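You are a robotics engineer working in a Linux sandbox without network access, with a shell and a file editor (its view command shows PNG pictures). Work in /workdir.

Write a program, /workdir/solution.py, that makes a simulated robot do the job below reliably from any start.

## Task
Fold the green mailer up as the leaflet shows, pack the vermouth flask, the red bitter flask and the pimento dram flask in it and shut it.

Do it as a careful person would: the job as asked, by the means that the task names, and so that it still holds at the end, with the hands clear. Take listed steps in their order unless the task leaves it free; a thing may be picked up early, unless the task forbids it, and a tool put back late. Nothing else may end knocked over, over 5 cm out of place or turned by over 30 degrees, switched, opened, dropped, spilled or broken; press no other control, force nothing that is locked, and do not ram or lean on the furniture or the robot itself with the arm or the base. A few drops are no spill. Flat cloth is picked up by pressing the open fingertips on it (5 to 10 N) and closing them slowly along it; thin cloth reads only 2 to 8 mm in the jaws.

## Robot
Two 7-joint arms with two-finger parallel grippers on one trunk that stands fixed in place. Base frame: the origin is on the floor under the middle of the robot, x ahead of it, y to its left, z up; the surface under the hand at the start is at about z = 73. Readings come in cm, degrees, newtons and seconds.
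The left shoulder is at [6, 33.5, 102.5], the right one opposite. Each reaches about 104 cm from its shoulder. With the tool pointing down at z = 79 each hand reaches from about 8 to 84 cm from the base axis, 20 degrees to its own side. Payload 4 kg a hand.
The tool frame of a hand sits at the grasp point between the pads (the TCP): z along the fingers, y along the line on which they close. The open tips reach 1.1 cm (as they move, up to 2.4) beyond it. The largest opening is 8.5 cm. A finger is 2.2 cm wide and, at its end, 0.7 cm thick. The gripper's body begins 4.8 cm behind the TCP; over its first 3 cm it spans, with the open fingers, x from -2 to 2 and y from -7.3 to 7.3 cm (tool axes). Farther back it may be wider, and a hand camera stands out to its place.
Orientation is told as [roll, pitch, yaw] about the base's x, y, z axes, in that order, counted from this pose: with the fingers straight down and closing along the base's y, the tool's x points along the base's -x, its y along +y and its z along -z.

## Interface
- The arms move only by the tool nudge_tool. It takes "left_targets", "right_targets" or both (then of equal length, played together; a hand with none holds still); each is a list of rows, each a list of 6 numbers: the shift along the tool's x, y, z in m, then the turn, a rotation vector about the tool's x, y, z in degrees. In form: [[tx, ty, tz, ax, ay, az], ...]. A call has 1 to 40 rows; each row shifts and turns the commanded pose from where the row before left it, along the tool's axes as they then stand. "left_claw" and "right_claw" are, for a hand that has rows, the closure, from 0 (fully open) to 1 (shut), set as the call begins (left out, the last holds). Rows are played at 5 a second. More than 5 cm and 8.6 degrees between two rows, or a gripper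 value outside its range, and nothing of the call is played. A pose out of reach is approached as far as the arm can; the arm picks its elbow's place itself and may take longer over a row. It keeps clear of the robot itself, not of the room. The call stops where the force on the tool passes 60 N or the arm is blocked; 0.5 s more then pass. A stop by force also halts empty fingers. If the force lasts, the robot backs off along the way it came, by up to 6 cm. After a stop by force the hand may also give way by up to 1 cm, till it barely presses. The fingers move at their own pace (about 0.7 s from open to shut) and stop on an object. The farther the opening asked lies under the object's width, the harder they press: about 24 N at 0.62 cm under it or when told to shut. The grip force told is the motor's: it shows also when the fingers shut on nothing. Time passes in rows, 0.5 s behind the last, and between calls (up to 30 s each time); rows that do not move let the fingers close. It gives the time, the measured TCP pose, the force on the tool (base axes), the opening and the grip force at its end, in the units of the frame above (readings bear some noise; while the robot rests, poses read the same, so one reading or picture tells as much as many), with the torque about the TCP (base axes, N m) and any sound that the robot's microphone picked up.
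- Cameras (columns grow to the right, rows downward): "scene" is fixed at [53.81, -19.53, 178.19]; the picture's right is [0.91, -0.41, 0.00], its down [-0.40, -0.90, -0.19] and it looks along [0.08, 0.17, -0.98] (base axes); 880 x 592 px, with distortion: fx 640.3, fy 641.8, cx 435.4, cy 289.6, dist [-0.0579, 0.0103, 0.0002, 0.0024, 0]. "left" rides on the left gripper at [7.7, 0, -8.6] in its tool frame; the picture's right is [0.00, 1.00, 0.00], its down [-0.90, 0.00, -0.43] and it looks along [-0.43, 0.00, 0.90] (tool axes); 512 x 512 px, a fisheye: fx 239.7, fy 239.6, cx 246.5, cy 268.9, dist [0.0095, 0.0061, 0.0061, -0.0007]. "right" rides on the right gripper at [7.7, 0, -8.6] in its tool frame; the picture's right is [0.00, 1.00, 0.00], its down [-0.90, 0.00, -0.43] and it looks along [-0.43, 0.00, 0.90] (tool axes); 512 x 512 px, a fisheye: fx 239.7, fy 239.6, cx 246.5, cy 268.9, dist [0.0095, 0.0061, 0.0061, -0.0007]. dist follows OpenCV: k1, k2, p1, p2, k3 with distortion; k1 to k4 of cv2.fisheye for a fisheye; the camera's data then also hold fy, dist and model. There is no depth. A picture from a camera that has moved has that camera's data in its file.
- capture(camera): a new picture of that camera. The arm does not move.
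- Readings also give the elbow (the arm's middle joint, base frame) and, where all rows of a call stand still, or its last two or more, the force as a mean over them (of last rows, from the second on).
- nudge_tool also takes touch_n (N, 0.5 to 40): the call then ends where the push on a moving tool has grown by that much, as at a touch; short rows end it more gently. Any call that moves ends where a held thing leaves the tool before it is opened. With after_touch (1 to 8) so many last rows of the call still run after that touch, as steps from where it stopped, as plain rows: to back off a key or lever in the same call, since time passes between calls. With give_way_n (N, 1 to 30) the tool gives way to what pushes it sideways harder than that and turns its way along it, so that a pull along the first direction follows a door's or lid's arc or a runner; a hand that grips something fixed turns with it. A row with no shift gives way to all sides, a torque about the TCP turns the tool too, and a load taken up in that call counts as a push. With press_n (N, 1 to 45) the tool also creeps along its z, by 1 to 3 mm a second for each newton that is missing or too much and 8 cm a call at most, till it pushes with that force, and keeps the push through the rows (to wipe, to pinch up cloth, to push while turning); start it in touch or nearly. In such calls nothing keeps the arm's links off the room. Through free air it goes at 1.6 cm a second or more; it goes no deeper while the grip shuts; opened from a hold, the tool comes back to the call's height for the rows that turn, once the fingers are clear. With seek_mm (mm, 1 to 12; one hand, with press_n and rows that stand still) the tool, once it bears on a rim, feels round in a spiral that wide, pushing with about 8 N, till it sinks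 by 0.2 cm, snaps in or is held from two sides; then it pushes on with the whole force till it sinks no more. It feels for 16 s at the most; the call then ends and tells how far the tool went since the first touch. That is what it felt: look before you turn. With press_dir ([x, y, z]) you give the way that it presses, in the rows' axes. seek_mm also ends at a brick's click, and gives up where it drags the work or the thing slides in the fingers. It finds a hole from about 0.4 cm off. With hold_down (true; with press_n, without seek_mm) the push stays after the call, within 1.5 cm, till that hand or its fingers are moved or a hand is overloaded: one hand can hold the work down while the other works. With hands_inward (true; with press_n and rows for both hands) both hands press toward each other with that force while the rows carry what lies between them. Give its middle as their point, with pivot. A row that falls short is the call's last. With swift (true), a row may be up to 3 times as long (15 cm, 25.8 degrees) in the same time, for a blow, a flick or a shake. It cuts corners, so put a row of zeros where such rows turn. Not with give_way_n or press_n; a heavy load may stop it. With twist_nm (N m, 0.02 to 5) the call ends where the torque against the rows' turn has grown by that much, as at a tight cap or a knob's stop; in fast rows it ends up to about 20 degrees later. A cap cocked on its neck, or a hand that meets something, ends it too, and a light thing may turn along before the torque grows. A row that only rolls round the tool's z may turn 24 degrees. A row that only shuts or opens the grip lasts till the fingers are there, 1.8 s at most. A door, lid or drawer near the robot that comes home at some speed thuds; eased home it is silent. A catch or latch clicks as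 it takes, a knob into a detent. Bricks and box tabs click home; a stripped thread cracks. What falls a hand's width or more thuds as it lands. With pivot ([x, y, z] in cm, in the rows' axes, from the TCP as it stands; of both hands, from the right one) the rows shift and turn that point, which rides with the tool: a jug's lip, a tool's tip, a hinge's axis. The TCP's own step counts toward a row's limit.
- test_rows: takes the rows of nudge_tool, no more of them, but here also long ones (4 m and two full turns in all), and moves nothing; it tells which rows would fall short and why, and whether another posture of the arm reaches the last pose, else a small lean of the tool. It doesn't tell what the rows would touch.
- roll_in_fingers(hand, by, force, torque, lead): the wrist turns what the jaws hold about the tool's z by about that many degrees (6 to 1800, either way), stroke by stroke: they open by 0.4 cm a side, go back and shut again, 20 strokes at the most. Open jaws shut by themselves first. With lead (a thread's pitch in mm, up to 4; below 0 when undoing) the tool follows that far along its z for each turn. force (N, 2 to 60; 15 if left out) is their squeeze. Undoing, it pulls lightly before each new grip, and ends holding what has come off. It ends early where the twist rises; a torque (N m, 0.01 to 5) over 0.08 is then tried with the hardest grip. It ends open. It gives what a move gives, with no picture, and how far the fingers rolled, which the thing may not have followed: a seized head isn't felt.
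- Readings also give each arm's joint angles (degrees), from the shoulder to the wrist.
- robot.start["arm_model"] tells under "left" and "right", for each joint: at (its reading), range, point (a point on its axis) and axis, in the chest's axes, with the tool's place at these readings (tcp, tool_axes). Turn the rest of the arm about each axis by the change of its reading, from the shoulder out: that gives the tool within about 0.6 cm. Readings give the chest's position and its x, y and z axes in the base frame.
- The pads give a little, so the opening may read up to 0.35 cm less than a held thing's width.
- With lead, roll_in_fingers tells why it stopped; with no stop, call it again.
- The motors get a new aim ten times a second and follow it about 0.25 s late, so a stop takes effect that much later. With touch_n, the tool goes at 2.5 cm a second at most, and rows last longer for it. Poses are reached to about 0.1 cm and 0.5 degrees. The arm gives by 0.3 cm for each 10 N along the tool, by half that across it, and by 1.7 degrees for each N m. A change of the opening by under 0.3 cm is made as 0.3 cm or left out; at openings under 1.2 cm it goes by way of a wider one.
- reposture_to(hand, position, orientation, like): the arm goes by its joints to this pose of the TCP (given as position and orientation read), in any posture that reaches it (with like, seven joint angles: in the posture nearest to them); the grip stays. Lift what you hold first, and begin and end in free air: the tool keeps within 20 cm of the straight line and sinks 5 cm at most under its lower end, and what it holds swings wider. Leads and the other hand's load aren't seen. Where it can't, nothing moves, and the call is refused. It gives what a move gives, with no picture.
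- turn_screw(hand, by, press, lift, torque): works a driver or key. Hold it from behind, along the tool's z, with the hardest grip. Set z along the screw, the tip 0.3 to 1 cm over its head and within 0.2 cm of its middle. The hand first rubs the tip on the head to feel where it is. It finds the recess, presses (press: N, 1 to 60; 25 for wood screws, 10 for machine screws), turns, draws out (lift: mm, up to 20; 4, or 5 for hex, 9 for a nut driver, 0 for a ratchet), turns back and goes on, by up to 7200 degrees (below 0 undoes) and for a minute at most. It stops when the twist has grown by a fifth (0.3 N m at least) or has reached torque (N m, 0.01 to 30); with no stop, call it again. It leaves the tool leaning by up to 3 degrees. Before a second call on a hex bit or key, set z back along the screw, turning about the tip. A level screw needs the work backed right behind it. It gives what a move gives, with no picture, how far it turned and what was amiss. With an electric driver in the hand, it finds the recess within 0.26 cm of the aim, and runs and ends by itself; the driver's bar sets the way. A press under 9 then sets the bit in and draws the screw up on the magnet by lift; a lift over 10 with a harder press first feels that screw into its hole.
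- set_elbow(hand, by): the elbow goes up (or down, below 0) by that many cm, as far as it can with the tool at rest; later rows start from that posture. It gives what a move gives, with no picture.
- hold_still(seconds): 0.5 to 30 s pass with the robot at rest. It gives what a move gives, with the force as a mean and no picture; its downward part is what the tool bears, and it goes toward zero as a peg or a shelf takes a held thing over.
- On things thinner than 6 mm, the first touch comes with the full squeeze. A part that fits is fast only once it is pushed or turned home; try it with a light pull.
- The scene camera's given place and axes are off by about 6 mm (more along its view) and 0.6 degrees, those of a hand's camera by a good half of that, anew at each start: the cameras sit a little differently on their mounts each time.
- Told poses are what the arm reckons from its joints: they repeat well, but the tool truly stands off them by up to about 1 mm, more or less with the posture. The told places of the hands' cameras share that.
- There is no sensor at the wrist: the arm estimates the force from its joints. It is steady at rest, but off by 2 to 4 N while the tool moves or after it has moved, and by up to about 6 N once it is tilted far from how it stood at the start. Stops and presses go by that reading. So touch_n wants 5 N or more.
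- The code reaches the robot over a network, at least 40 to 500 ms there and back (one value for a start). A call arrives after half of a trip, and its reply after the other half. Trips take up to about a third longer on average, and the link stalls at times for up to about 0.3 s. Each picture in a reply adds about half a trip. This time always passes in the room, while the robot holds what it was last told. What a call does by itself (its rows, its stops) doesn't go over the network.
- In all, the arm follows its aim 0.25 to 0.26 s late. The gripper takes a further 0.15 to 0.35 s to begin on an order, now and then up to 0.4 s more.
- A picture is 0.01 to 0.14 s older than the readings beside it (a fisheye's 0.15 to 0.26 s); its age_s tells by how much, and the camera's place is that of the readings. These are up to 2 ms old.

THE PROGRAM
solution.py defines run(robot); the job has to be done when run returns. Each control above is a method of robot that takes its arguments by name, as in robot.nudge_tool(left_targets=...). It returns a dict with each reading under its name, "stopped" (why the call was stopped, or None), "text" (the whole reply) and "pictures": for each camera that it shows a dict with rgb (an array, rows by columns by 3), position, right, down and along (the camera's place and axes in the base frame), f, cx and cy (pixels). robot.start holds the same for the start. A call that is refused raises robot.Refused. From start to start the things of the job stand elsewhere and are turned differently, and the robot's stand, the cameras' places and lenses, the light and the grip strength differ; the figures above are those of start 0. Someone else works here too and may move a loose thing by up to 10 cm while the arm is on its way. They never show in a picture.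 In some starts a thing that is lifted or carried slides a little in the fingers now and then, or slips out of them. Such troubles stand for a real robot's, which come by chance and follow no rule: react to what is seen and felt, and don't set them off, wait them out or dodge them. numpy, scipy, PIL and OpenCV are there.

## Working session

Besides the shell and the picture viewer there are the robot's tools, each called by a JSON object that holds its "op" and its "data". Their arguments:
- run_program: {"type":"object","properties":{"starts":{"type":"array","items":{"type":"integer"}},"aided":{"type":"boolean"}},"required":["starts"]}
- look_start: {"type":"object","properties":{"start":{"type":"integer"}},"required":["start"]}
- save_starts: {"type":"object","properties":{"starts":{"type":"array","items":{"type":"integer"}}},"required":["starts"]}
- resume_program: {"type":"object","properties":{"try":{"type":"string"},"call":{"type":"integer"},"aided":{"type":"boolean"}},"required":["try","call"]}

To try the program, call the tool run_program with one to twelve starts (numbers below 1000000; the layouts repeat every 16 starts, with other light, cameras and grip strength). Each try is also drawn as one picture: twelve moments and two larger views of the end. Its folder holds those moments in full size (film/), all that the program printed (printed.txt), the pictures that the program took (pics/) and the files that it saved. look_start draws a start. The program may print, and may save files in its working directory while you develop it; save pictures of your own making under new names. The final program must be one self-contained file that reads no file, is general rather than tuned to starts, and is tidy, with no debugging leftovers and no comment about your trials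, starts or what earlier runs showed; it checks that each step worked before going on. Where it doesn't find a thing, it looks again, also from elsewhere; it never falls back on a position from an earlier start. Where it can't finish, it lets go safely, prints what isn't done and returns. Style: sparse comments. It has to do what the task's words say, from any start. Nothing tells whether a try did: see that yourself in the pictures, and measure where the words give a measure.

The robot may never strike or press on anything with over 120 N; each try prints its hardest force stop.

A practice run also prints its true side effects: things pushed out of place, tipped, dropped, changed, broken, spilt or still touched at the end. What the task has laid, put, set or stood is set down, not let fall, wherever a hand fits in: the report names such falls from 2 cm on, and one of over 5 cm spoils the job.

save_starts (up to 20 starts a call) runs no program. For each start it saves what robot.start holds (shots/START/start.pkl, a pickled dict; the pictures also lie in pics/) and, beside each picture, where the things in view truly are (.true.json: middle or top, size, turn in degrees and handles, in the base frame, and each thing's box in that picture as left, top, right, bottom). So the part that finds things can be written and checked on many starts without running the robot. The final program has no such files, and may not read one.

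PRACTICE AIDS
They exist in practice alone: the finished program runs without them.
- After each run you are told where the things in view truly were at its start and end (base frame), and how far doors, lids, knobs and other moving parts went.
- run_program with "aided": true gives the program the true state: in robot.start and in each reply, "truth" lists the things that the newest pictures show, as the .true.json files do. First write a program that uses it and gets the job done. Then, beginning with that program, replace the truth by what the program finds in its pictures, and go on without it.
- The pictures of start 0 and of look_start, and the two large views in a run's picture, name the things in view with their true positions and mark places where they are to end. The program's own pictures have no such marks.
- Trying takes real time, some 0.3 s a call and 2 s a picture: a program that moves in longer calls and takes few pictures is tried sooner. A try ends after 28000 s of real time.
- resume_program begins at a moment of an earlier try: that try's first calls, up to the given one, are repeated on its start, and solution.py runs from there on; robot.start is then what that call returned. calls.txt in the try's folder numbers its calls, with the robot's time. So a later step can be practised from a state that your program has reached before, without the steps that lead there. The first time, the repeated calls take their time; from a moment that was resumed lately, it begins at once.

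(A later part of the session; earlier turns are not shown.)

```bash
cd /workdir; ls; ls dev; wc -l dev/p*.py
```

```text
dev
pics
runs
shots
solution.py
start0
base.py
build.py
cam.py
colors.py
debug.py
e1.py
e2.py
e3.py
e4.py
e5.py
e6.py
ed.py
f1.py
f2.py
fits.pkl
g1.py
g2.py
h1.py
h_lib.py
i1.py
j1.py
k1.py
k2.py
k_lib.py
lib0.py
mock.py
mock_extra.py
mont.py
ortho16.py
p1_geom.py
p2_vision.py
p3_arms.py
p4_job.py
p4_job.v034
reach.py
show.sh
sweep.py
t1.py
t2.py
t3.py
t4.py
t5.py
t6.py
v.py
x.py
x_base.py
  110 dev/p1_geom.py
  268 dev/p2_vision.py
  167 dev/p3_arms.py
  876 dev/p4_job.py
 1421 total
```

```bash
cd /workdir; cat dev/p4_job.py
```

```text
# ---------------------------------------------------------------- the job

CAMERAS = ("scene", "left", "right")
REST = {s: tip((20 * s, -2, 21), rot(X, 15) @ lean(s, 45, CAM_FRONT)) for s in SIDE}
WORK_AREA = mirrored([(12, -16), (12, -12), (28.5, -12), (28.5, 12), (18, 12), (18, 31)])
# Where the wrists come nearest to the shoulders and farthest from them.
WRISTS = {LEFT: [(-48, 9, 23), (-41, -10, 21), (-31, -11, 46), (-23, -6, 33)],
          RIGHT: [(2, 5, 55), (34, 25, 21), (44, 25, 29), (14, -14, 33), (43, -10, 22)]}
# Points that should lie over bare table, and how much each matters.
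TABLE_NEEDED = np.array(
    [(x, y, 1) for x in range(-24, 25, 3) for y in np.arange(-8.5, 30) if y < 9 or -15 < x < 22]
    + [(x, y, 0.03) for x in range(28, 38) for y in range(-6, 20, 3)])
DRAG_SPOTS = mirrored([(0, -8), (12, -8.5), (18.5, 0), (12, 8.5), (10.7, 18.5), (0, 25)])
GRIP_AT = -0.8
GRIP_HEIGHT = 0.75
PACK_Y = 0.3
CLEAR_OF_LID = 26.5
LOW, OVER_WALLS = 3.2, 7.0


def placed(state, points):
    """Points given in the mailer's frame, in the base frame."""
    origin, turn = frame_of(state)
    points = np.asarray(points, float)
    return origin + points @ turn.T[:points.shape[-1]]


def reach_margin(s, wrists):
    distance = np.linalg.norm(wrists - SHOULDER[s], axis=-1)
    return np.minimum(distance - 24, 72 - distance)


def drag_path(start, goal):
    """The blank turns at whichever end is nearer to the robot, clear of what stands behind."""
    near = min(start["x"], goal["x"])
    turn = (start["yaw"] - goal["yaw"] + 115) % 360 - 115
    stops = np.array([(start["x"], start["y"], goal["yaw"] + turn), (near, start["y"], goal["yaw"] + turn),
                      (near, goal["y"], goal["yaw"]), (goal["x"], goal["y"], goal["yaw"])])
    path = [stops[0]]
    for a, b in zip(stops, stops[1:]):
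        path += list(np.linspace(a, b, 1 + math.ceil(np.max(np.abs(b - a) / (2, 2, 5))))[1:])
    return [{**start, "x": x, "y": y, "yaw": yaw} for x, y, yaw in path]


def drag_stroke(path, spots):
    """The two spots that the hands can follow farthest along the path, and that part of it."""
    tracks = np.array([placed(state, spots) for state in path]).swapaxes(0, 1)

    def merit(pair):
        left, right = tracks[pair[0]], tracks[pair[1]]
        margin = np.minimum.reduce([left[:, 1] - right[:, 1] - 19, np.minimum(left, right)[:, 0] - 26,
                                    reach_margin(LEFT, left + 34 * Z), reach_margin(RIGHT, right + 34 * Z)])
        count = int(np.argmin(np.append(margin, -1) > 0))
        return count, np.linalg.norm(left[0] - right[0]) + min(margin[:max(count, 1)].min(), 5)

    pair = max(np.ndindex(len(tracks), len(tracks)), key=merit)
    return {LEFT: spots[pair[0]], RIGHT: spots[pair[1]]}, path[:merit(pair)[0]]


def jaws_at_wall(s, tilt, width, height, outer=9.95):
    """Jaws across a side wall, told by the outer fingertip."""
    cos, sin = cos_sin(tilt)
    return tip((s * (outer - cos * width / 2), 0, height + sin * width / 2),
               lean(s, tilt, CAM_FRONT), width)


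def jaws_rolling(s, bend, tilt, along, width=5.2):
    """The inner fingertip on the inner wall, bent over so far; the other stays outside."""
    cos, sin = cos_sin(bend)
    off = 0.3 + 0.7 * max(cos_sin(bend + tilt)[0], 0)
    x, z = 9.55 - along * sin + off * cos, 5.8 + along * cos + off * sin
    cos, sin = cos_sin(tilt)
    return jaws_at_wall(s, tilt, width, z - width * sin, max(x + width * cos, 9.95))


class Job:
    def __init__(self, robot):
        self.robot, self.arms = robot, Arms(robot)
        self.mounts = {camera: np.zeros(6) for camera in CAMERAS}
        self.box = self.table = None
        self.site = {"x": 45, "y": 10, "yaw": -90}
        self.flasks, self.seen, self.snapped = {}, [], set()

    # ------------------------------------------------------------ looking

    def view(self, camera):
        return View(camera, self.robot.capture(camera=camera)["pictures"][camera], self.mounts)

    def views(self):
        return [self.view(camera) for camera in CAMERAS]

    def adopt(self, state):
        self.box = state
        self.arms.origin, self.arms.turn = frame_of(state)

    def rolled(self):
        return [s for s in SIDE if self.box[SIDE[s] + " outer"] > 80]

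    def look(self, *guesses):
        """Updates the mailer's pose and creases and gives how far it has moved."""
        views, before = self.views(), self.box
        names = {name for guess in guesses for name in guess if not name.endswith(("top", "inner"))}
        springy = ["lid"] if self.rolled() else ["front", "back", "lid"] if before["back"] > 40 else []
        spreads = {"x": 1, "y": 1, "yaw": 3, **dict.fromkeys(springy, 4), **dict.fromkeys(sorted(names), 6)}
        start = before
        for _ in range(2):
            states = [search(views, {**start, **guess}, dict.fromkeys(sorted(names), 25))
                      for guess in (*guesses, {})]
            state, support = refine(views, max(states, key=lambda s: agreement(views, s)), spreads)
            if support > 0.8:
                break
            start = relocate(views, state)
        self.support = support
        if support < 0.55:
            raise Failed("the mailer is not seen as expected")
        self.adopt(state)
        self.seen = views
        return math.hypot(state["x"] - before["x"], state["y"] - before["y"])

    def watch_flasks(self):
        lost = [kind for kind, found in self.flasks.items()
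                if all(focus_flask(view, kind, found)[0] < 0.7 for view in self.seen)]
        if lost:
            self.flasks.update(find_flasks(self.seen, lost))

    def survey(self):
        """Finds the blank, the flasks and the room on the table."""
        self.arms.origin, self.arms.turn = frame_of(self.site)
        views = [View(c, self.robot.start["pictures"][c], self.mounts) for c in CAMERAS]
        for spread, ahead in ((28, 0), (18, 10), (34, -6), (None, None)):
            state, support = find_blank(views)
            self.flasks = find_flasks(views, FLASKS)
            if support > 0.8 and (len(self.flasks) == len(FLASKS) or spread is None):
                break
            if spread is None:
                raise Failed("the flat mailer is not found")
            self.arms.travel_both({s: [tip((s * spread, ahead, 30), CAM_FRONT)] * 2 for s in SIDE})
            views = self.views()
        self.adopt(state)
        self.table = open_table(views, state)
        self.choose_site()

    def site_cost(self, site):
        """Small where both hands reach all round the mailer and the table is bare."""
        def bare(points):
            column, row = np.clip(cells(placed(site, points)), 0, np.array(ROOM.shape[1::-1]) - 1).T
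            return self.table[row, column] > 0

        margin = min(reach_margin(s, placed(site, WRISTS[s])).min() for s in SIDE)
        inner, outer = bare([(0, -10), (0, -13.5)])
        return (TABLE_NEEDED[:, 2] @ ~bare(TABLE_NEEDED[:, :2]) + max(4.5 - margin, 0) ** 2
                + (0 if outer else 12 if inner else 5) + 0.15 * abs(wrap(site["yaw"] + 90))
                + 0.25 * abs(site["y"] - 13))

    def choose_site(self):
        sites = [{"x": x, "y": y, "yaw": yaw}
                 for x in np.arange(36, 58, 0.5) for y in range(4, 19) for yaw in (-90, -95, -100)]
        self.site = min(sites, key=self.site_cost)

    def calibrate(self):
        """Fits each camera's mount to the flat blank, seen with the hands turned three ways."""
        views = [self.view("scene")]
        for path_of in (lambda s: [tip((17 * s, 4, 21), lean(s, 25, CAM_IN[s]))] * 2,
                        lambda s: [tip((16 * s, -2, 22), CAM_BACK)] * 2,
                        lambda s: [tip((18 * s, -2, 22), CAM_IN[s]), REST[s], REST[s]]):
            self.arms.travel_both({s: path_of(s) for s in SIDE}, 0)
            views += [self.view(side) for side in SIDE.values()]
        state, self.support = refine(views, self.box, {"x": 1, "y": 1, "yaw": 3}, calibrate=True)
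        if self.support < 0.9:
            raise Failed("the views of the blank disagree")
        self.adopt(state)

    # ------------------------------------------------------------ between steps

    def at_site(self, pose):
        """A pose told as if the mailer stood at its site."""
        origin, turn = frame_of(self.site)
        return self.arms.local((origin + turn @ pose[0], turn @ pose[1]))

    def rest(self, s, *via):
        self.arms.travel(s, [*via, self.at_site(REST[s]), self.at_site(REST[s])])

    def stand_up(self, s, height):
        point, turn = self.arms.pose(s)
        upright = turn[2, 2] < -0.93
        if point[2] < height or not upright:
            point[2] = max(point[2], height)
            self.arms.travel(s, [(point, turn if upright else self.at_site(tip(point, CAM_FRONT))[1])])

    def rest_upright(self, s):
        """To rest from any upright pose in free air."""
        self.arms.travel(s, self.arms.spin_to(s, self.at_site(tip((20 * s, -4, 22), CAM_FRONT))))
        self.rest(s)

    def withdraw(self):
        """Takes both hands clear from wherever they are."""
        for s in (RIGHT, LEFT):
            self.arms.aim[s] = self.arms.measured(s)
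            point, turn = pose = self.arms.pose(s)
            if gap(pose, self.at_site(REST[s]))[0] < 2:
                continue
            if 0.2 < self.arms.width(s) < 4.5:
                self.arms.play({s: [pose] * 3}, {s: self.arms.width(s) + 1.5})
            self.arms.play({s: [shifted(pose, Z - 6 * turn[:, 2])]}, {})
            self.arms.aim[s] = self.arms.measured(s)
            point = self.arms.pose(s)[0]
            high = np.array([point[0], point[1], max(point[2], 25)])
            self.arms.play({s: [(high, turn)]}, {})
            self.arms.aim[s] = self.arms.measured(s)
            try:
                (self.rest_upright if turn[2, 2] < -0.93 else self.rest)(s)
            except Failed:
                self.arms.reposture(s)
                self.rest_upright(s)

    def attempt(self, what, act, guesses, done, tries=3):
        """Does a step and looks at the result, again if need be."""
        for attempt in range(tries):
            try:
                self.keep_in_place()
                act(attempt)
            except Failed as trouble:
                print(f"{what}: {trouble}")
                self.withdraw()
            self.look(*guesses)
            if done():
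                return
        raise Failed(f"could not {what}")

    def pin(self, s, x, y, turn, above=8, *guesses):
        """Holds the card to the table with the shut fingers."""
        low = CARD + 1.1 * abs(turn[2, 0]) + 0.7 * abs(turn[2, 1])
        self.arms.move(s, [tip((x, y, low + z), turn) for z in (above, 0.4)], 0)
        self.arms.press(s, tip((x, y, low + 0.1), turn), 35, hold_down=True)
        self.check_still(*guesses)

    def check_still(self, *guesses):
        if self.look(*guesses) > 1.2:
            raise Failed("the mailer has been moved")

    def unpin(self, s, way):
        self.arms.let_up(s)
        self.rest(s, shifted(self.arms.pose(s), way))

    def pin_base(self, s):
        turn = lean(s, 35, CAM_IN[s])
        self.arms.travel(s, [tip((14 * s, -3, 16), turn), tip((4 * s, -2, 13), turn)], 0)
        self.pin(s, 2 * s, -1, turn, above=6)

    def unpin_base(self, s):
        self.unpin(s, np.array([6 * s, -2, 12]))

    # ------------------------------------------------------------ making room

    def misplaced(self, slack):
        if not self.rolled():
            return self.site_cost(self.box) > self.site_cost(self.site) + slack
        return (self.box["left wing"] < 20
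                and max(abs(self.box["x"] - self.site["x"]), abs(self.box["y"] - self.site["y"]),
                        abs(wrap(self.box["yaw"] - self.site["yaw"])) / 4) > 4.5)

    def keep_in_place(self, slack=25):
        """Clears the work area and brings the mailer to the site unless it stands well enough."""
        self.watch_flasks()
        self.clear_way()
        for _ in range(5):
            if not self.misplaced(slack):
                break
            slack = 3
            try:
                (self.drag_by_wall if self.rolled() else self.drag)()
            except Failed as trouble:
                print(f"move the mailer: {trouble}")
                self.withdraw()
            self.look()

    def drag(self):
        """Slides the mailer toward the site under a finger of each hand."""
        arms, spots = self.arms, DRAG_SPOTS
        if self.box["back"] > 10:
            spots = [(18.5 * s, 0) if self.box[SIDE[s] + " outer"] < 10 else (5 * s, -1) for s in SIDE]
        spots, path = drag_stroke(drag_path(self.box, self.site), spots)
        if len(path) < 2:
            raise Failed("the mailer is out of reach")

        def touching(s, state, height=0.0):
            return arms.local(tip(placed(state, (*spots[s], CARD + height)), rot(Z, -90) @ CAM_FRONT))

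        arms.travel_both({s: [touching(s, path[0], z) for z in (22, 12)] for s in SIDE}, 0)
        self.check_still()
        arms.travel_both({s: [touching(s, path[0], 0.5)] for s in SIDE})
        for states in (path[:1] * 5, path + path[-1:]):
            arms.move_both({s: [touching(s, state) for state in states] for s in SIDE}, press_n=10)
        self.adopt(path[-1])
        arms.travel_both({s: [shifted(arms.pose(s), z * Z) for z in (1, 18)] for s in SIDE})
        arms.travel_both({s: [self.at_site(REST[s])] * 2 for s in SIDE})

    def drag_by_wall(self):
        """Slides the box to the site by its finished right wall."""
        arms, s = self.arms, RIGHT
        path = drag_path(self.box, self.site)
        point, turn = grip = tip((9.45 * s, -2, 3.6), rot(X, 15) @ CAM_FRONT, 1)
        away = -10 * turn[:, 2]
        arms.travel(s, [shifted(grip, away + 8 * s * X), shifted(grip, away)], 3.4)
        self.check_still()
        arms.move(s, [grip])
        arms.move(s, [grip] * 4, 0)
        arms.move(s, [arms.local((placed(state, point), frame_of(state)[1] @ turn)) for state in path])
        self.adopt(path[-1])
        arms.move(s, [grip] * 3, 3.4)
        self.rest(s, shifted(grip, away), shifted(grip, away + 8 * s * X))

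    def keep_out(self):
        """Distance of each cell of the table from where the mailer and the hands will pass."""
        mask = np.max([footprint(state) for state in drag_path(self.box, self.site)], axis=0)
        cv2.fillPoly(mask, [cells(placed(self.site, WORK_AREA))], 1)
        return clearance(mask == 0)

    def clear_way(self):
        room = self.keep_out()
        for kind in sorted(self.flasks, key=lambda k: -self.flasks[k][1][1]):
            _, middle, heading = self.flasks[kind]
            column, row = cells(middle + np.outer((-2.3, 2.3), rot(Z, heading)[:, 0])).T
            if room[row, column].min() < 2.8:
                self.carry(kind, self.park)
        if gap(self.arms.pose(RIGHT), self.at_site(REST[RIGHT]))[0] > 2:
            self.stand_up(RIGHT, 20)
< truncated lines 328-577 >
... self.arms.wait(8)
        self.arms.move(RIGHT, [behind(a) for a in np.linspace(140, 55, 12)])
        self.rest(RIGHT, shifted(self.arms.pose(RIGHT), 16 * X + 2 * Y + 3 * Z))
        self.unpin(LEFT, np.array([-8, 0, 4]))

    def fold_front_wall(self, attempt):
        turn = rot(X, 8) @ lean(RIGHT, 10, CAM_BACK)

        def pushing(angle):
            cos, sin = cos_sin(angle)
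            radius = 5.4 if angle <= 90 else 3.8
            z = np.interp(angle, (15, 56, 90, 91, 130), (-1, -1.2, -1.6, 0, 0.15))
            corner = np.array([-3, -5.9 - radius * cos - 0.15 * sin, z + 0.15 + radius * sin - 0.15 * cos])
            return tip(corner - 1.1 * turn[:, 0], turn)

        holder = lean(LEFT, 55, CAM_FRONT)
        self.arms.travel(LEFT, [tip((-20, 0, 12), holder), tip((-13, 2.5, 7), holder)], 0)
        self.pin(LEFT, -8, 2.5, holder, above=3)
        self.to_front()
        if self.box["front"] < 10:
            self.lift_edge(RIGHT, CAM_BACK, np.array([-4.7, -5.9, 0]), -Y, 5.5, 0.55, 50, 0,
                           push=(12, 14, 10)[attempt])
            self.look({"front": 14})
        if self.box["front"] > 8:
            self.arms.travel(RIGHT, [shifted(pushing(15), -1.5 * Y)], 0)
            self.arms.move(RIGHT, [pushing(a) for a in (*np.linspace(15, 90, 8), 100, 112, 124, 135, 138)])
            self.arms.wait(8)
            self.arms.move(RIGHT, [pushing(a) for a in np.linspace(135, 55, 8)])
        self.from_front()
        self.unpin(LEFT, np.array([-12, -2, 8]))

    def sweep(self, s, turn, crease, toward, radius, angles):
        """Shut fingers behind a flap with an upright crease, folding it toward +Y or -Y."""
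        path = []
        for angle in angles:
            cos, sin = cos_sin(angle)
            reach = np.interp(angle, (80, 95), (radius, radius - 0.35))
            path.append(tip(crease + reach * np.array([s * cos, toward * sin, 0])
                            + 0.15 * np.array([s * sin, -toward * cos, 0])
                            - toward * 1.1 * np.clip(4 * cos, -1, 1) * Y, turn))
        return path

    def fold_ears(self, s, attempt):
        turn = lean(s, 55, CAM_FRONT)
        self.pin_base(-s)
        self.arms.travel(s, [tip((22 * s, -6, 10), turn)], 0)
        for wall, toward in (("front", 1), ("back", -1)):
            out = 5.9 + 2.2 / math.tan(math.radians(self.box[wall] - 1))
            crease = np.array([9.9 * s, -toward * out, 2.2])
            entry = self.sweep(s, turn, crease, toward, 4, [-25])[0]
            self.arms.travel(s, [shifted(entry, 4 * s * X + Z), entry])
            self.arms.move(s, self.sweep(s, turn, crease, toward, 4, np.linspace(-15, 160, 14)))
            self.arms.wait(6)
            self.arms.move(s, self.sweep(s, turn, crease, toward, 4, np.linspace(150, 70, 5))
                           + [tip((17.5 * s, 0, 3), turn)])
        self.rest(s)
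        self.unpin_base(-s)

    def raise_side(self, s, start, top):
        def under(angle):
            cos, sin = cos_sin(angle)
            return tip((s * (10.35 + 10.3 * cos), 0, 10.3 * sin - 0.4),
                       lean(s, np.interp(angle, (18, 45), (43, 55)), CAM_FRONT))

        entry = under(start)
        self.arms.travel(s, [shifted(entry, 5 * s * X + 3 * Z), shifted(entry, 3 * s * X - Z)], 0)
        self.arms.move(s, [shifted(entry, -Z)] + [under(a) for a in np.linspace(start, top, 9)])
        return under

    def lift_side(self, s, attempt):
        """Gives the side flap a set, so that a finger can get behind it."""
        self.pin_base(-s)
        if self.box[SIDE[s] + " outer"] < 15:
            self.arms.travel(s, [tip((23 * s, 0, 14), CAM_IN[s])], 5.6)
            self.lift_edge(s, CAM_IN[s], 9.8 * s * X, s * X, 11.9, 1.2, 65, (0.5, 0.8, 0.3)[attempt], 5.6)
        under = self.raise_side(s, 18, 92)
        self.arms.wait(2)
        self.rest(s, under(60), under(35), shifted(under(35), 4 * s * X))
        self.unpin_base(-s)

    def pin_ears(self, s):
        """Drawing the ears of one end together pulls the front and back walls upright."""
        def astride(width, x, z):
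            return tip((x * s, 0.15, z), CAM_IN[s], width)

        self.arms.travel(s, [shifted(astride(JAWS, 13, 13), -2 * Y)], JAWS)
        for _ in range(2):
            self.arms.move(s, [astride(self.arms.width(s), 9.6, 7.5)])
            self.arms.move(s, [astride(JAWS, 9.6, 7.5)] * 3 + [astride(JAWS, 9.6, 5.5)], JAWS)
            for width, x, z in ((6.8, 9.4, 5.2), (5.2, 9.1, 4.9)):
                self.arms.move(s, [astride(width, x, z)] * 2, width)
        self.arms.press(s, self.arms.pose(s), 20, hold_down=True)
        if self.look({"front": 90, "back": 90}) > 1.2 or min(self.box["front"], self.box["back"]) < 80:
            raise Failed("the walls are not held upright")

    def roll_side(self, s, holder):
        """Rolls the side wall over the ears."""
        arms = self.arms
        start = max(self.box[SIDE[s] + " outer"] - 12, 18)
        stages = [(15, 48, 4.8), (30, 41, 4.8), (45, 35, 4.8), (70, 33, 4.2), (90, 27, 4.2)]
        if self.box[SIDE[s] + " inner"] < 20:
            self.raise_side(s, start, 80)
            behind = jaws_rolling(s, 0, 55, 4.6)
            arms.move(s, [shifted(behind, 2.2 * s * X)] * 3 + [behind], 5.2)
        else:
            # A wall that has sprung back is bent already: the outer finger stands it up again.
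            path = [jaws_at_wall(s, 58, 5.2, 4.4 * sin, 9.95 + 4.4 * cos)
                    for cos, sin in map(cos_sin, np.linspace(min(start, 45), 90, 6))]
            arms.travel(s, [shifted(path[0], 10 * s * X + 3 * Z)], 5.2)
            arms.move(s, path)
            stages = stages[3:]
        arms.move(s, [jaws_rolling(s, *stage) for stage in stages])
        if holder == self.pin_ears:
            arms.move(-s, [shifted(arms.pose(-s), 0.6 * Z)])
            arms.move(-s, [shifted(arms.local(arms.measured(-s)), 1.1 * Z)])
        arms.move(s, [jaws_rolling(s, 92, 27, 2.3, 3.1)], 3.1)
        arms.move(s, [jaws_rolling(s, 115, 18, 2.5, 3.1), jaws_at_wall(s, 5, 3.1, 4)])

    def snap_tabs(self, s):
        """Pinches the inner wall to the outer and drives its tabs down into the base."""
        arms, clicks = self.arms, self.arms.clicks
        arms.move(s, [jaws_at_wall(s, 0, 3.1, z) for z in (2.6, 0.9, 0.9)] + [jaws_at_wall(s, 0, 2, 1.1)])
        for _ in range(3):
            arms.move(s, [jaws_at_wall(s, 0, w, z)
                          for w, z in ((1.6, 1.3), (1.2, 1.5), *[(0.95, 1.8)] * 3)], 0)
            for z in (0.6, 0, -0.5):
                if arms.clicks > clicks or arms.play({s: [jaws_at_wall(s, 0, 0.95, z)] * 2}, {}):
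                    break
            arms.move(s, [jaws_at_wall(s, 0, 1.4, 1.2)] * 3, 1.7)
            if arms.clicks > clicks:
                break
        arms.move(s, [jaws_at_wall(s, 0, 0.95, 1.2)] * 2, 2.6)
        arms.travel(s, [shifted(arms.pose(s), 8 * Z)])
        arms.travel(s, [tip((9.45 * s, 0, z), CAM_FRONT) for z in (9, 8, 7.5, 6.4)], 0)
        arms.press(s, tip((9.45 * s, 0, 6), CAM_FRONT), 35)
        arms.wait(3)
        arms.let_up(s)
        if arms.clicks > clicks:
            self.snapped.add(s)

    def finish_side(self, s, attempt):
        holder = self.pin_base if self.rolled() else self.pin_ears
        holder(-s)
        if s in self.rolled():
            self.arms.travel(s, [jaws_at_wall(s, 0, 3.1, z) for z in (14, 7)], 3.1)
        else:
            self.roll_side(s, holder)
        self.snap_tabs(s)
        self.rest(s, shifted(self.arms.pose(s), 4 * Z))
        self.unpin(-s, np.array([-6 * s, -2, 12]))

    # ------------------------------------------------------------ shutting

    def pin_wall(self, s):
        turn = lean(s, 42, CAM_FRONT)
        self.arms.travel(s, [tip((16 * s, -5, 13), turn)]
                         + [tip((9 * s, -2.5, z), turn) for z in (8.5, 6.8)], 0)
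        self.arms.press(s, tip((9 * s, -2.5, 6.4), turn), 22, hold_down=True)
        self.check_still()

    def unpin_wall(self, s):
        self.unpin(s, np.array([10 * s, -2, 6]))

    def fold_wing(self, s, attempt):
        turn, crease = lean(s, 70, CAM_FRONT), np.array([8.95 * s, 5.9, 10.3])
        self.pin_wall(-s)
        entry = self.sweep(s, turn, crease, -1, 3.6, [-35])[0]
        self.arms.travel(s, [tip((19 * s, 0, 12), turn), shifted(entry, 5 * s * X + Z), entry], 0)
        path = self.sweep(s, turn, crease, -1, 3.6, np.linspace(-15, 157 + 4 * attempt + s, 14))
        self.arms.move(s, [shifted(pose, y * Y) for pose, y in zip(path, np.linspace(-0.3, 0.7, 14))])
        self.arms.wait(6)
        self.rest(s, *self.sweep(s, turn, crease, -1, 3.6, np.linspace(150, 70, 5)),
                  tip((17.5 * s, 0, 11), turn))
        self.unpin_wall(-s)

    def lid_top(self):
        """The middle of the crease between lid and tuck."""
        hinge = np.array([0, 5.9, 0.15]) + rot(X, self.box["back"]) @ (5.5 * Y)
        return hinge + rot(X, self.box["back"] + self.box["lid"]) @ (11.45 * Y)

    def fold_tuck(self, attempt):
        """Turns the tuck over in a pinch from the side. It keeps spring enough to hold the lid shut."""
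        arms, side_on = self.arms, lean(RIGHT, 72, CAM_IN[RIGHT])
        self.pin_wall(LEFT)
        crease = self.lid_top()
        start = self.box["back"] + self.box["lid"] + self.box["tuck"] - 90

        def pinching(angle, lag=0.0, x=5.4):
            """The card lags behind the jaws, which it prises open."""
            point = crease + rot(X, angle - lag) @ (x, 0, 2.9) + lag / 50 * Z
            return tip(point, rot(X, angle) @ side_on, 0.3)

        arms.travel(RIGHT, [tip((20, 0, 19), lean(RIGHT, 65, rot(Z, -45) @ CAM_FRONT)),
                            pinching(start, x=16), pinching(start)], 5.1)
        arms.move(RIGHT, [pinching(start)] * 4, 0)
        arms.move(RIGHT, [pinching(a, min((a - start) / 5, 12)) for a in np.linspace(start, 132, 18)])
        arms.wait(6)
        arms.move(RIGHT, [pinching(a, (a - 72) / 5) for a in np.linspace(125, 72, 8)])
        arms.move(RIGHT, [pinching(72)] * 3, 2.1)
        self.rest(RIGHT, pinching(72, x=18), tip((21, -2, 20), lean(RIGHT, 55, rot(Z, -45) @ CAM_FRONT)))
        self.unpin_wall(LEFT)

    def shut_lid(self, attempt):
        """The far finger swings the lid down while the near one bends the tuck in behind the front wall."""
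        arms, hinge = self.arms, np.array([2, 5.85, 5.65])

        def on_lid(angle, tilt, radius=9.0, width=5.0):
            point = hinge + rot(X, angle) @ (0, 0.15, radius) - rot(X, tilt) @ Y * width / 2
            return tip(point, rot(X, tilt) @ CAM_IN[RIGHT], width)

        def behind(x, y, z):
            turn = rot(Z, -30) @ lean(LEFT, 55, CAM_FRONT)
            return tip(np.array([x, y, z]) - 1.1 * turn[:, 0], turn)

        start = self.box["back"] + self.box["lid"] - 90
        ajar = max(start, 48)
        if start < 35:
            self.pin_wall(LEFT)
        entry = on_lid(start - 6, 0, width=JAWS)
        arms.travel(RIGHT, [tip((18, 0, 25), CAM_IN[RIGHT]), shifted(entry, 9 * Z), entry], JAWS)
        arms.move(RIGHT, [on_lid(a, 0, width=JAWS) for a in np.linspace(start, ajar, 8)])
        if start < 35:
            arms.let_up(LEFT)
            arms.move(LEFT, [shifted(arms.pose(LEFT), 3 * Z - 6 * X)])
        arms.travel(LEFT, [behind(-16, 9, 9), behind(0, 9, 5), behind(2, 7.5, 4)], 0)
        arms.move(LEFT, [behind(2, 6.3, 4)])
        for width, radius in ((6.7, 9.5), (5, 10)):
            arms.move(RIGHT, [on_lid(ajar, ajar - 53, radius, width)] * 2, width)
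        deep = 5.1 - 0.3 * attempt
        arms.move(RIGHT, [on_lid(max(a, ajar), max(a, ajar) - 53, r) for a, r in
                          ((48, 9), (49, 8), (51, 7), (53, 6), (56, deep), (61, deep), (66, deep), (71, deep), (71, deep))])
        arms.move(RIGHT, [on_lid(74, 12, 7), on_lid(76, 0, 8.5), on_lid(84, -8), on_lid(90, -10)])
        arms.move(RIGHT, [on_lid(95, -10)] * 2, step=0.3, touch_n=15)
        arms.travel(LEFT, [behind(2, 8.5, 4.5), behind(-16, 9, 12)])
        self.rest(RIGHT, *(shifted(arms.pose(RIGHT), z * Z) for z in (1, 3, 6, 16)))
        self.rest(LEFT)

    # ------------------------------------------------------------ the whole

    def prepare(self):
        self.survey()
        for s in SIDE:
            self.arms.reposture(s)
            self.rest_upright(s)
        if self.site_cost(self.box) < self.site_cost(self.site) + 3:
            self.site = {key: self.box[key] for key in self.site}
        self.look()
        self.keep_in_place(3)
        self.calibrate()

    def steps(self):
        def angle(name):
            return self.box[name]

        def ears(s):
            names = [f"{SIDE[s]} {wall} ear" for wall in ("front", "back")]
            self.attempt(f"fold the {SIDE[s]} ears in", lambda n: self.fold_ears(s, n),
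                         [{names[0]: 90, names[1]: 90, "front": 70, "back": 70}],
                         lambda: min(map(angle, names)) > 60)

        def side(s):
            outer, top, inner = (f"{SIDE[s]} {name}" for name in ("outer", "top", "inner"))
            self.attempt(f"raise the {SIDE[s]} wall", lambda n: self.lift_side(s, n),
                         [{outer: 45}], lambda: angle(outer) > 25)
            self.attempt(f"roll the {SIDE[s]} wall in", lambda n: self.finish_side(s, n),
                         [{outer: 90, top: 90, inner: 90, "back": 88}, {outer: 52, top: 55, inner: 45}],
                         lambda: s in self.rolled() and s in self.snapped)
            self.box.update({outer: 89.5, top: 90, inner: 90, "front": 90, "back": 89},
                            **{f"{SIDE[s]} {wall} ear": 90 for wall in ("front", "back")})

        def wing(s):
            name = SIDE[s] + " wing"
            self.attempt(f"fold the {SIDE[s]} wing in", lambda n: self.fold_wing(s, n),
                         [{name: 95}], lambda: angle(name) > 84)

        return [
            self.prepare,
            lambda: self.attempt("fold the back wall up", self.fold_back_wall,
                                 [{"back": 77}], lambda: angle("back") > 62),
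            lambda: self.attempt("fold the front wall up", self.fold_front_wall,
                                 [{"front": 77}, {"front": 14}], lambda: angle("front") > 62),
            lambda: ears(LEFT), lambda: ears(RIGHT),
            lambda: side(RIGHT), lambda: side(LEFT),
            self.pack,
            lambda: wing(LEFT), lambda: wing(RIGHT),
            lambda: self.attempt("fold the tuck", self.fold_tuck,
                                 [{"tuck": 68}], lambda: angle("tuck") > 50),
            lambda: self.attempt("shut the lid", self.shut_lid,
                                 [{"lid": 90}, {"lid": 55}], lambda: angle("lid") > 84),
        ]


def run(robot):
    job = Job(robot)
    try:
        for step in job.steps():
            step()
    except (Failed, robot.Refused) as trouble:
        print(f"Not done: {trouble}")
        job.withdraw()
```

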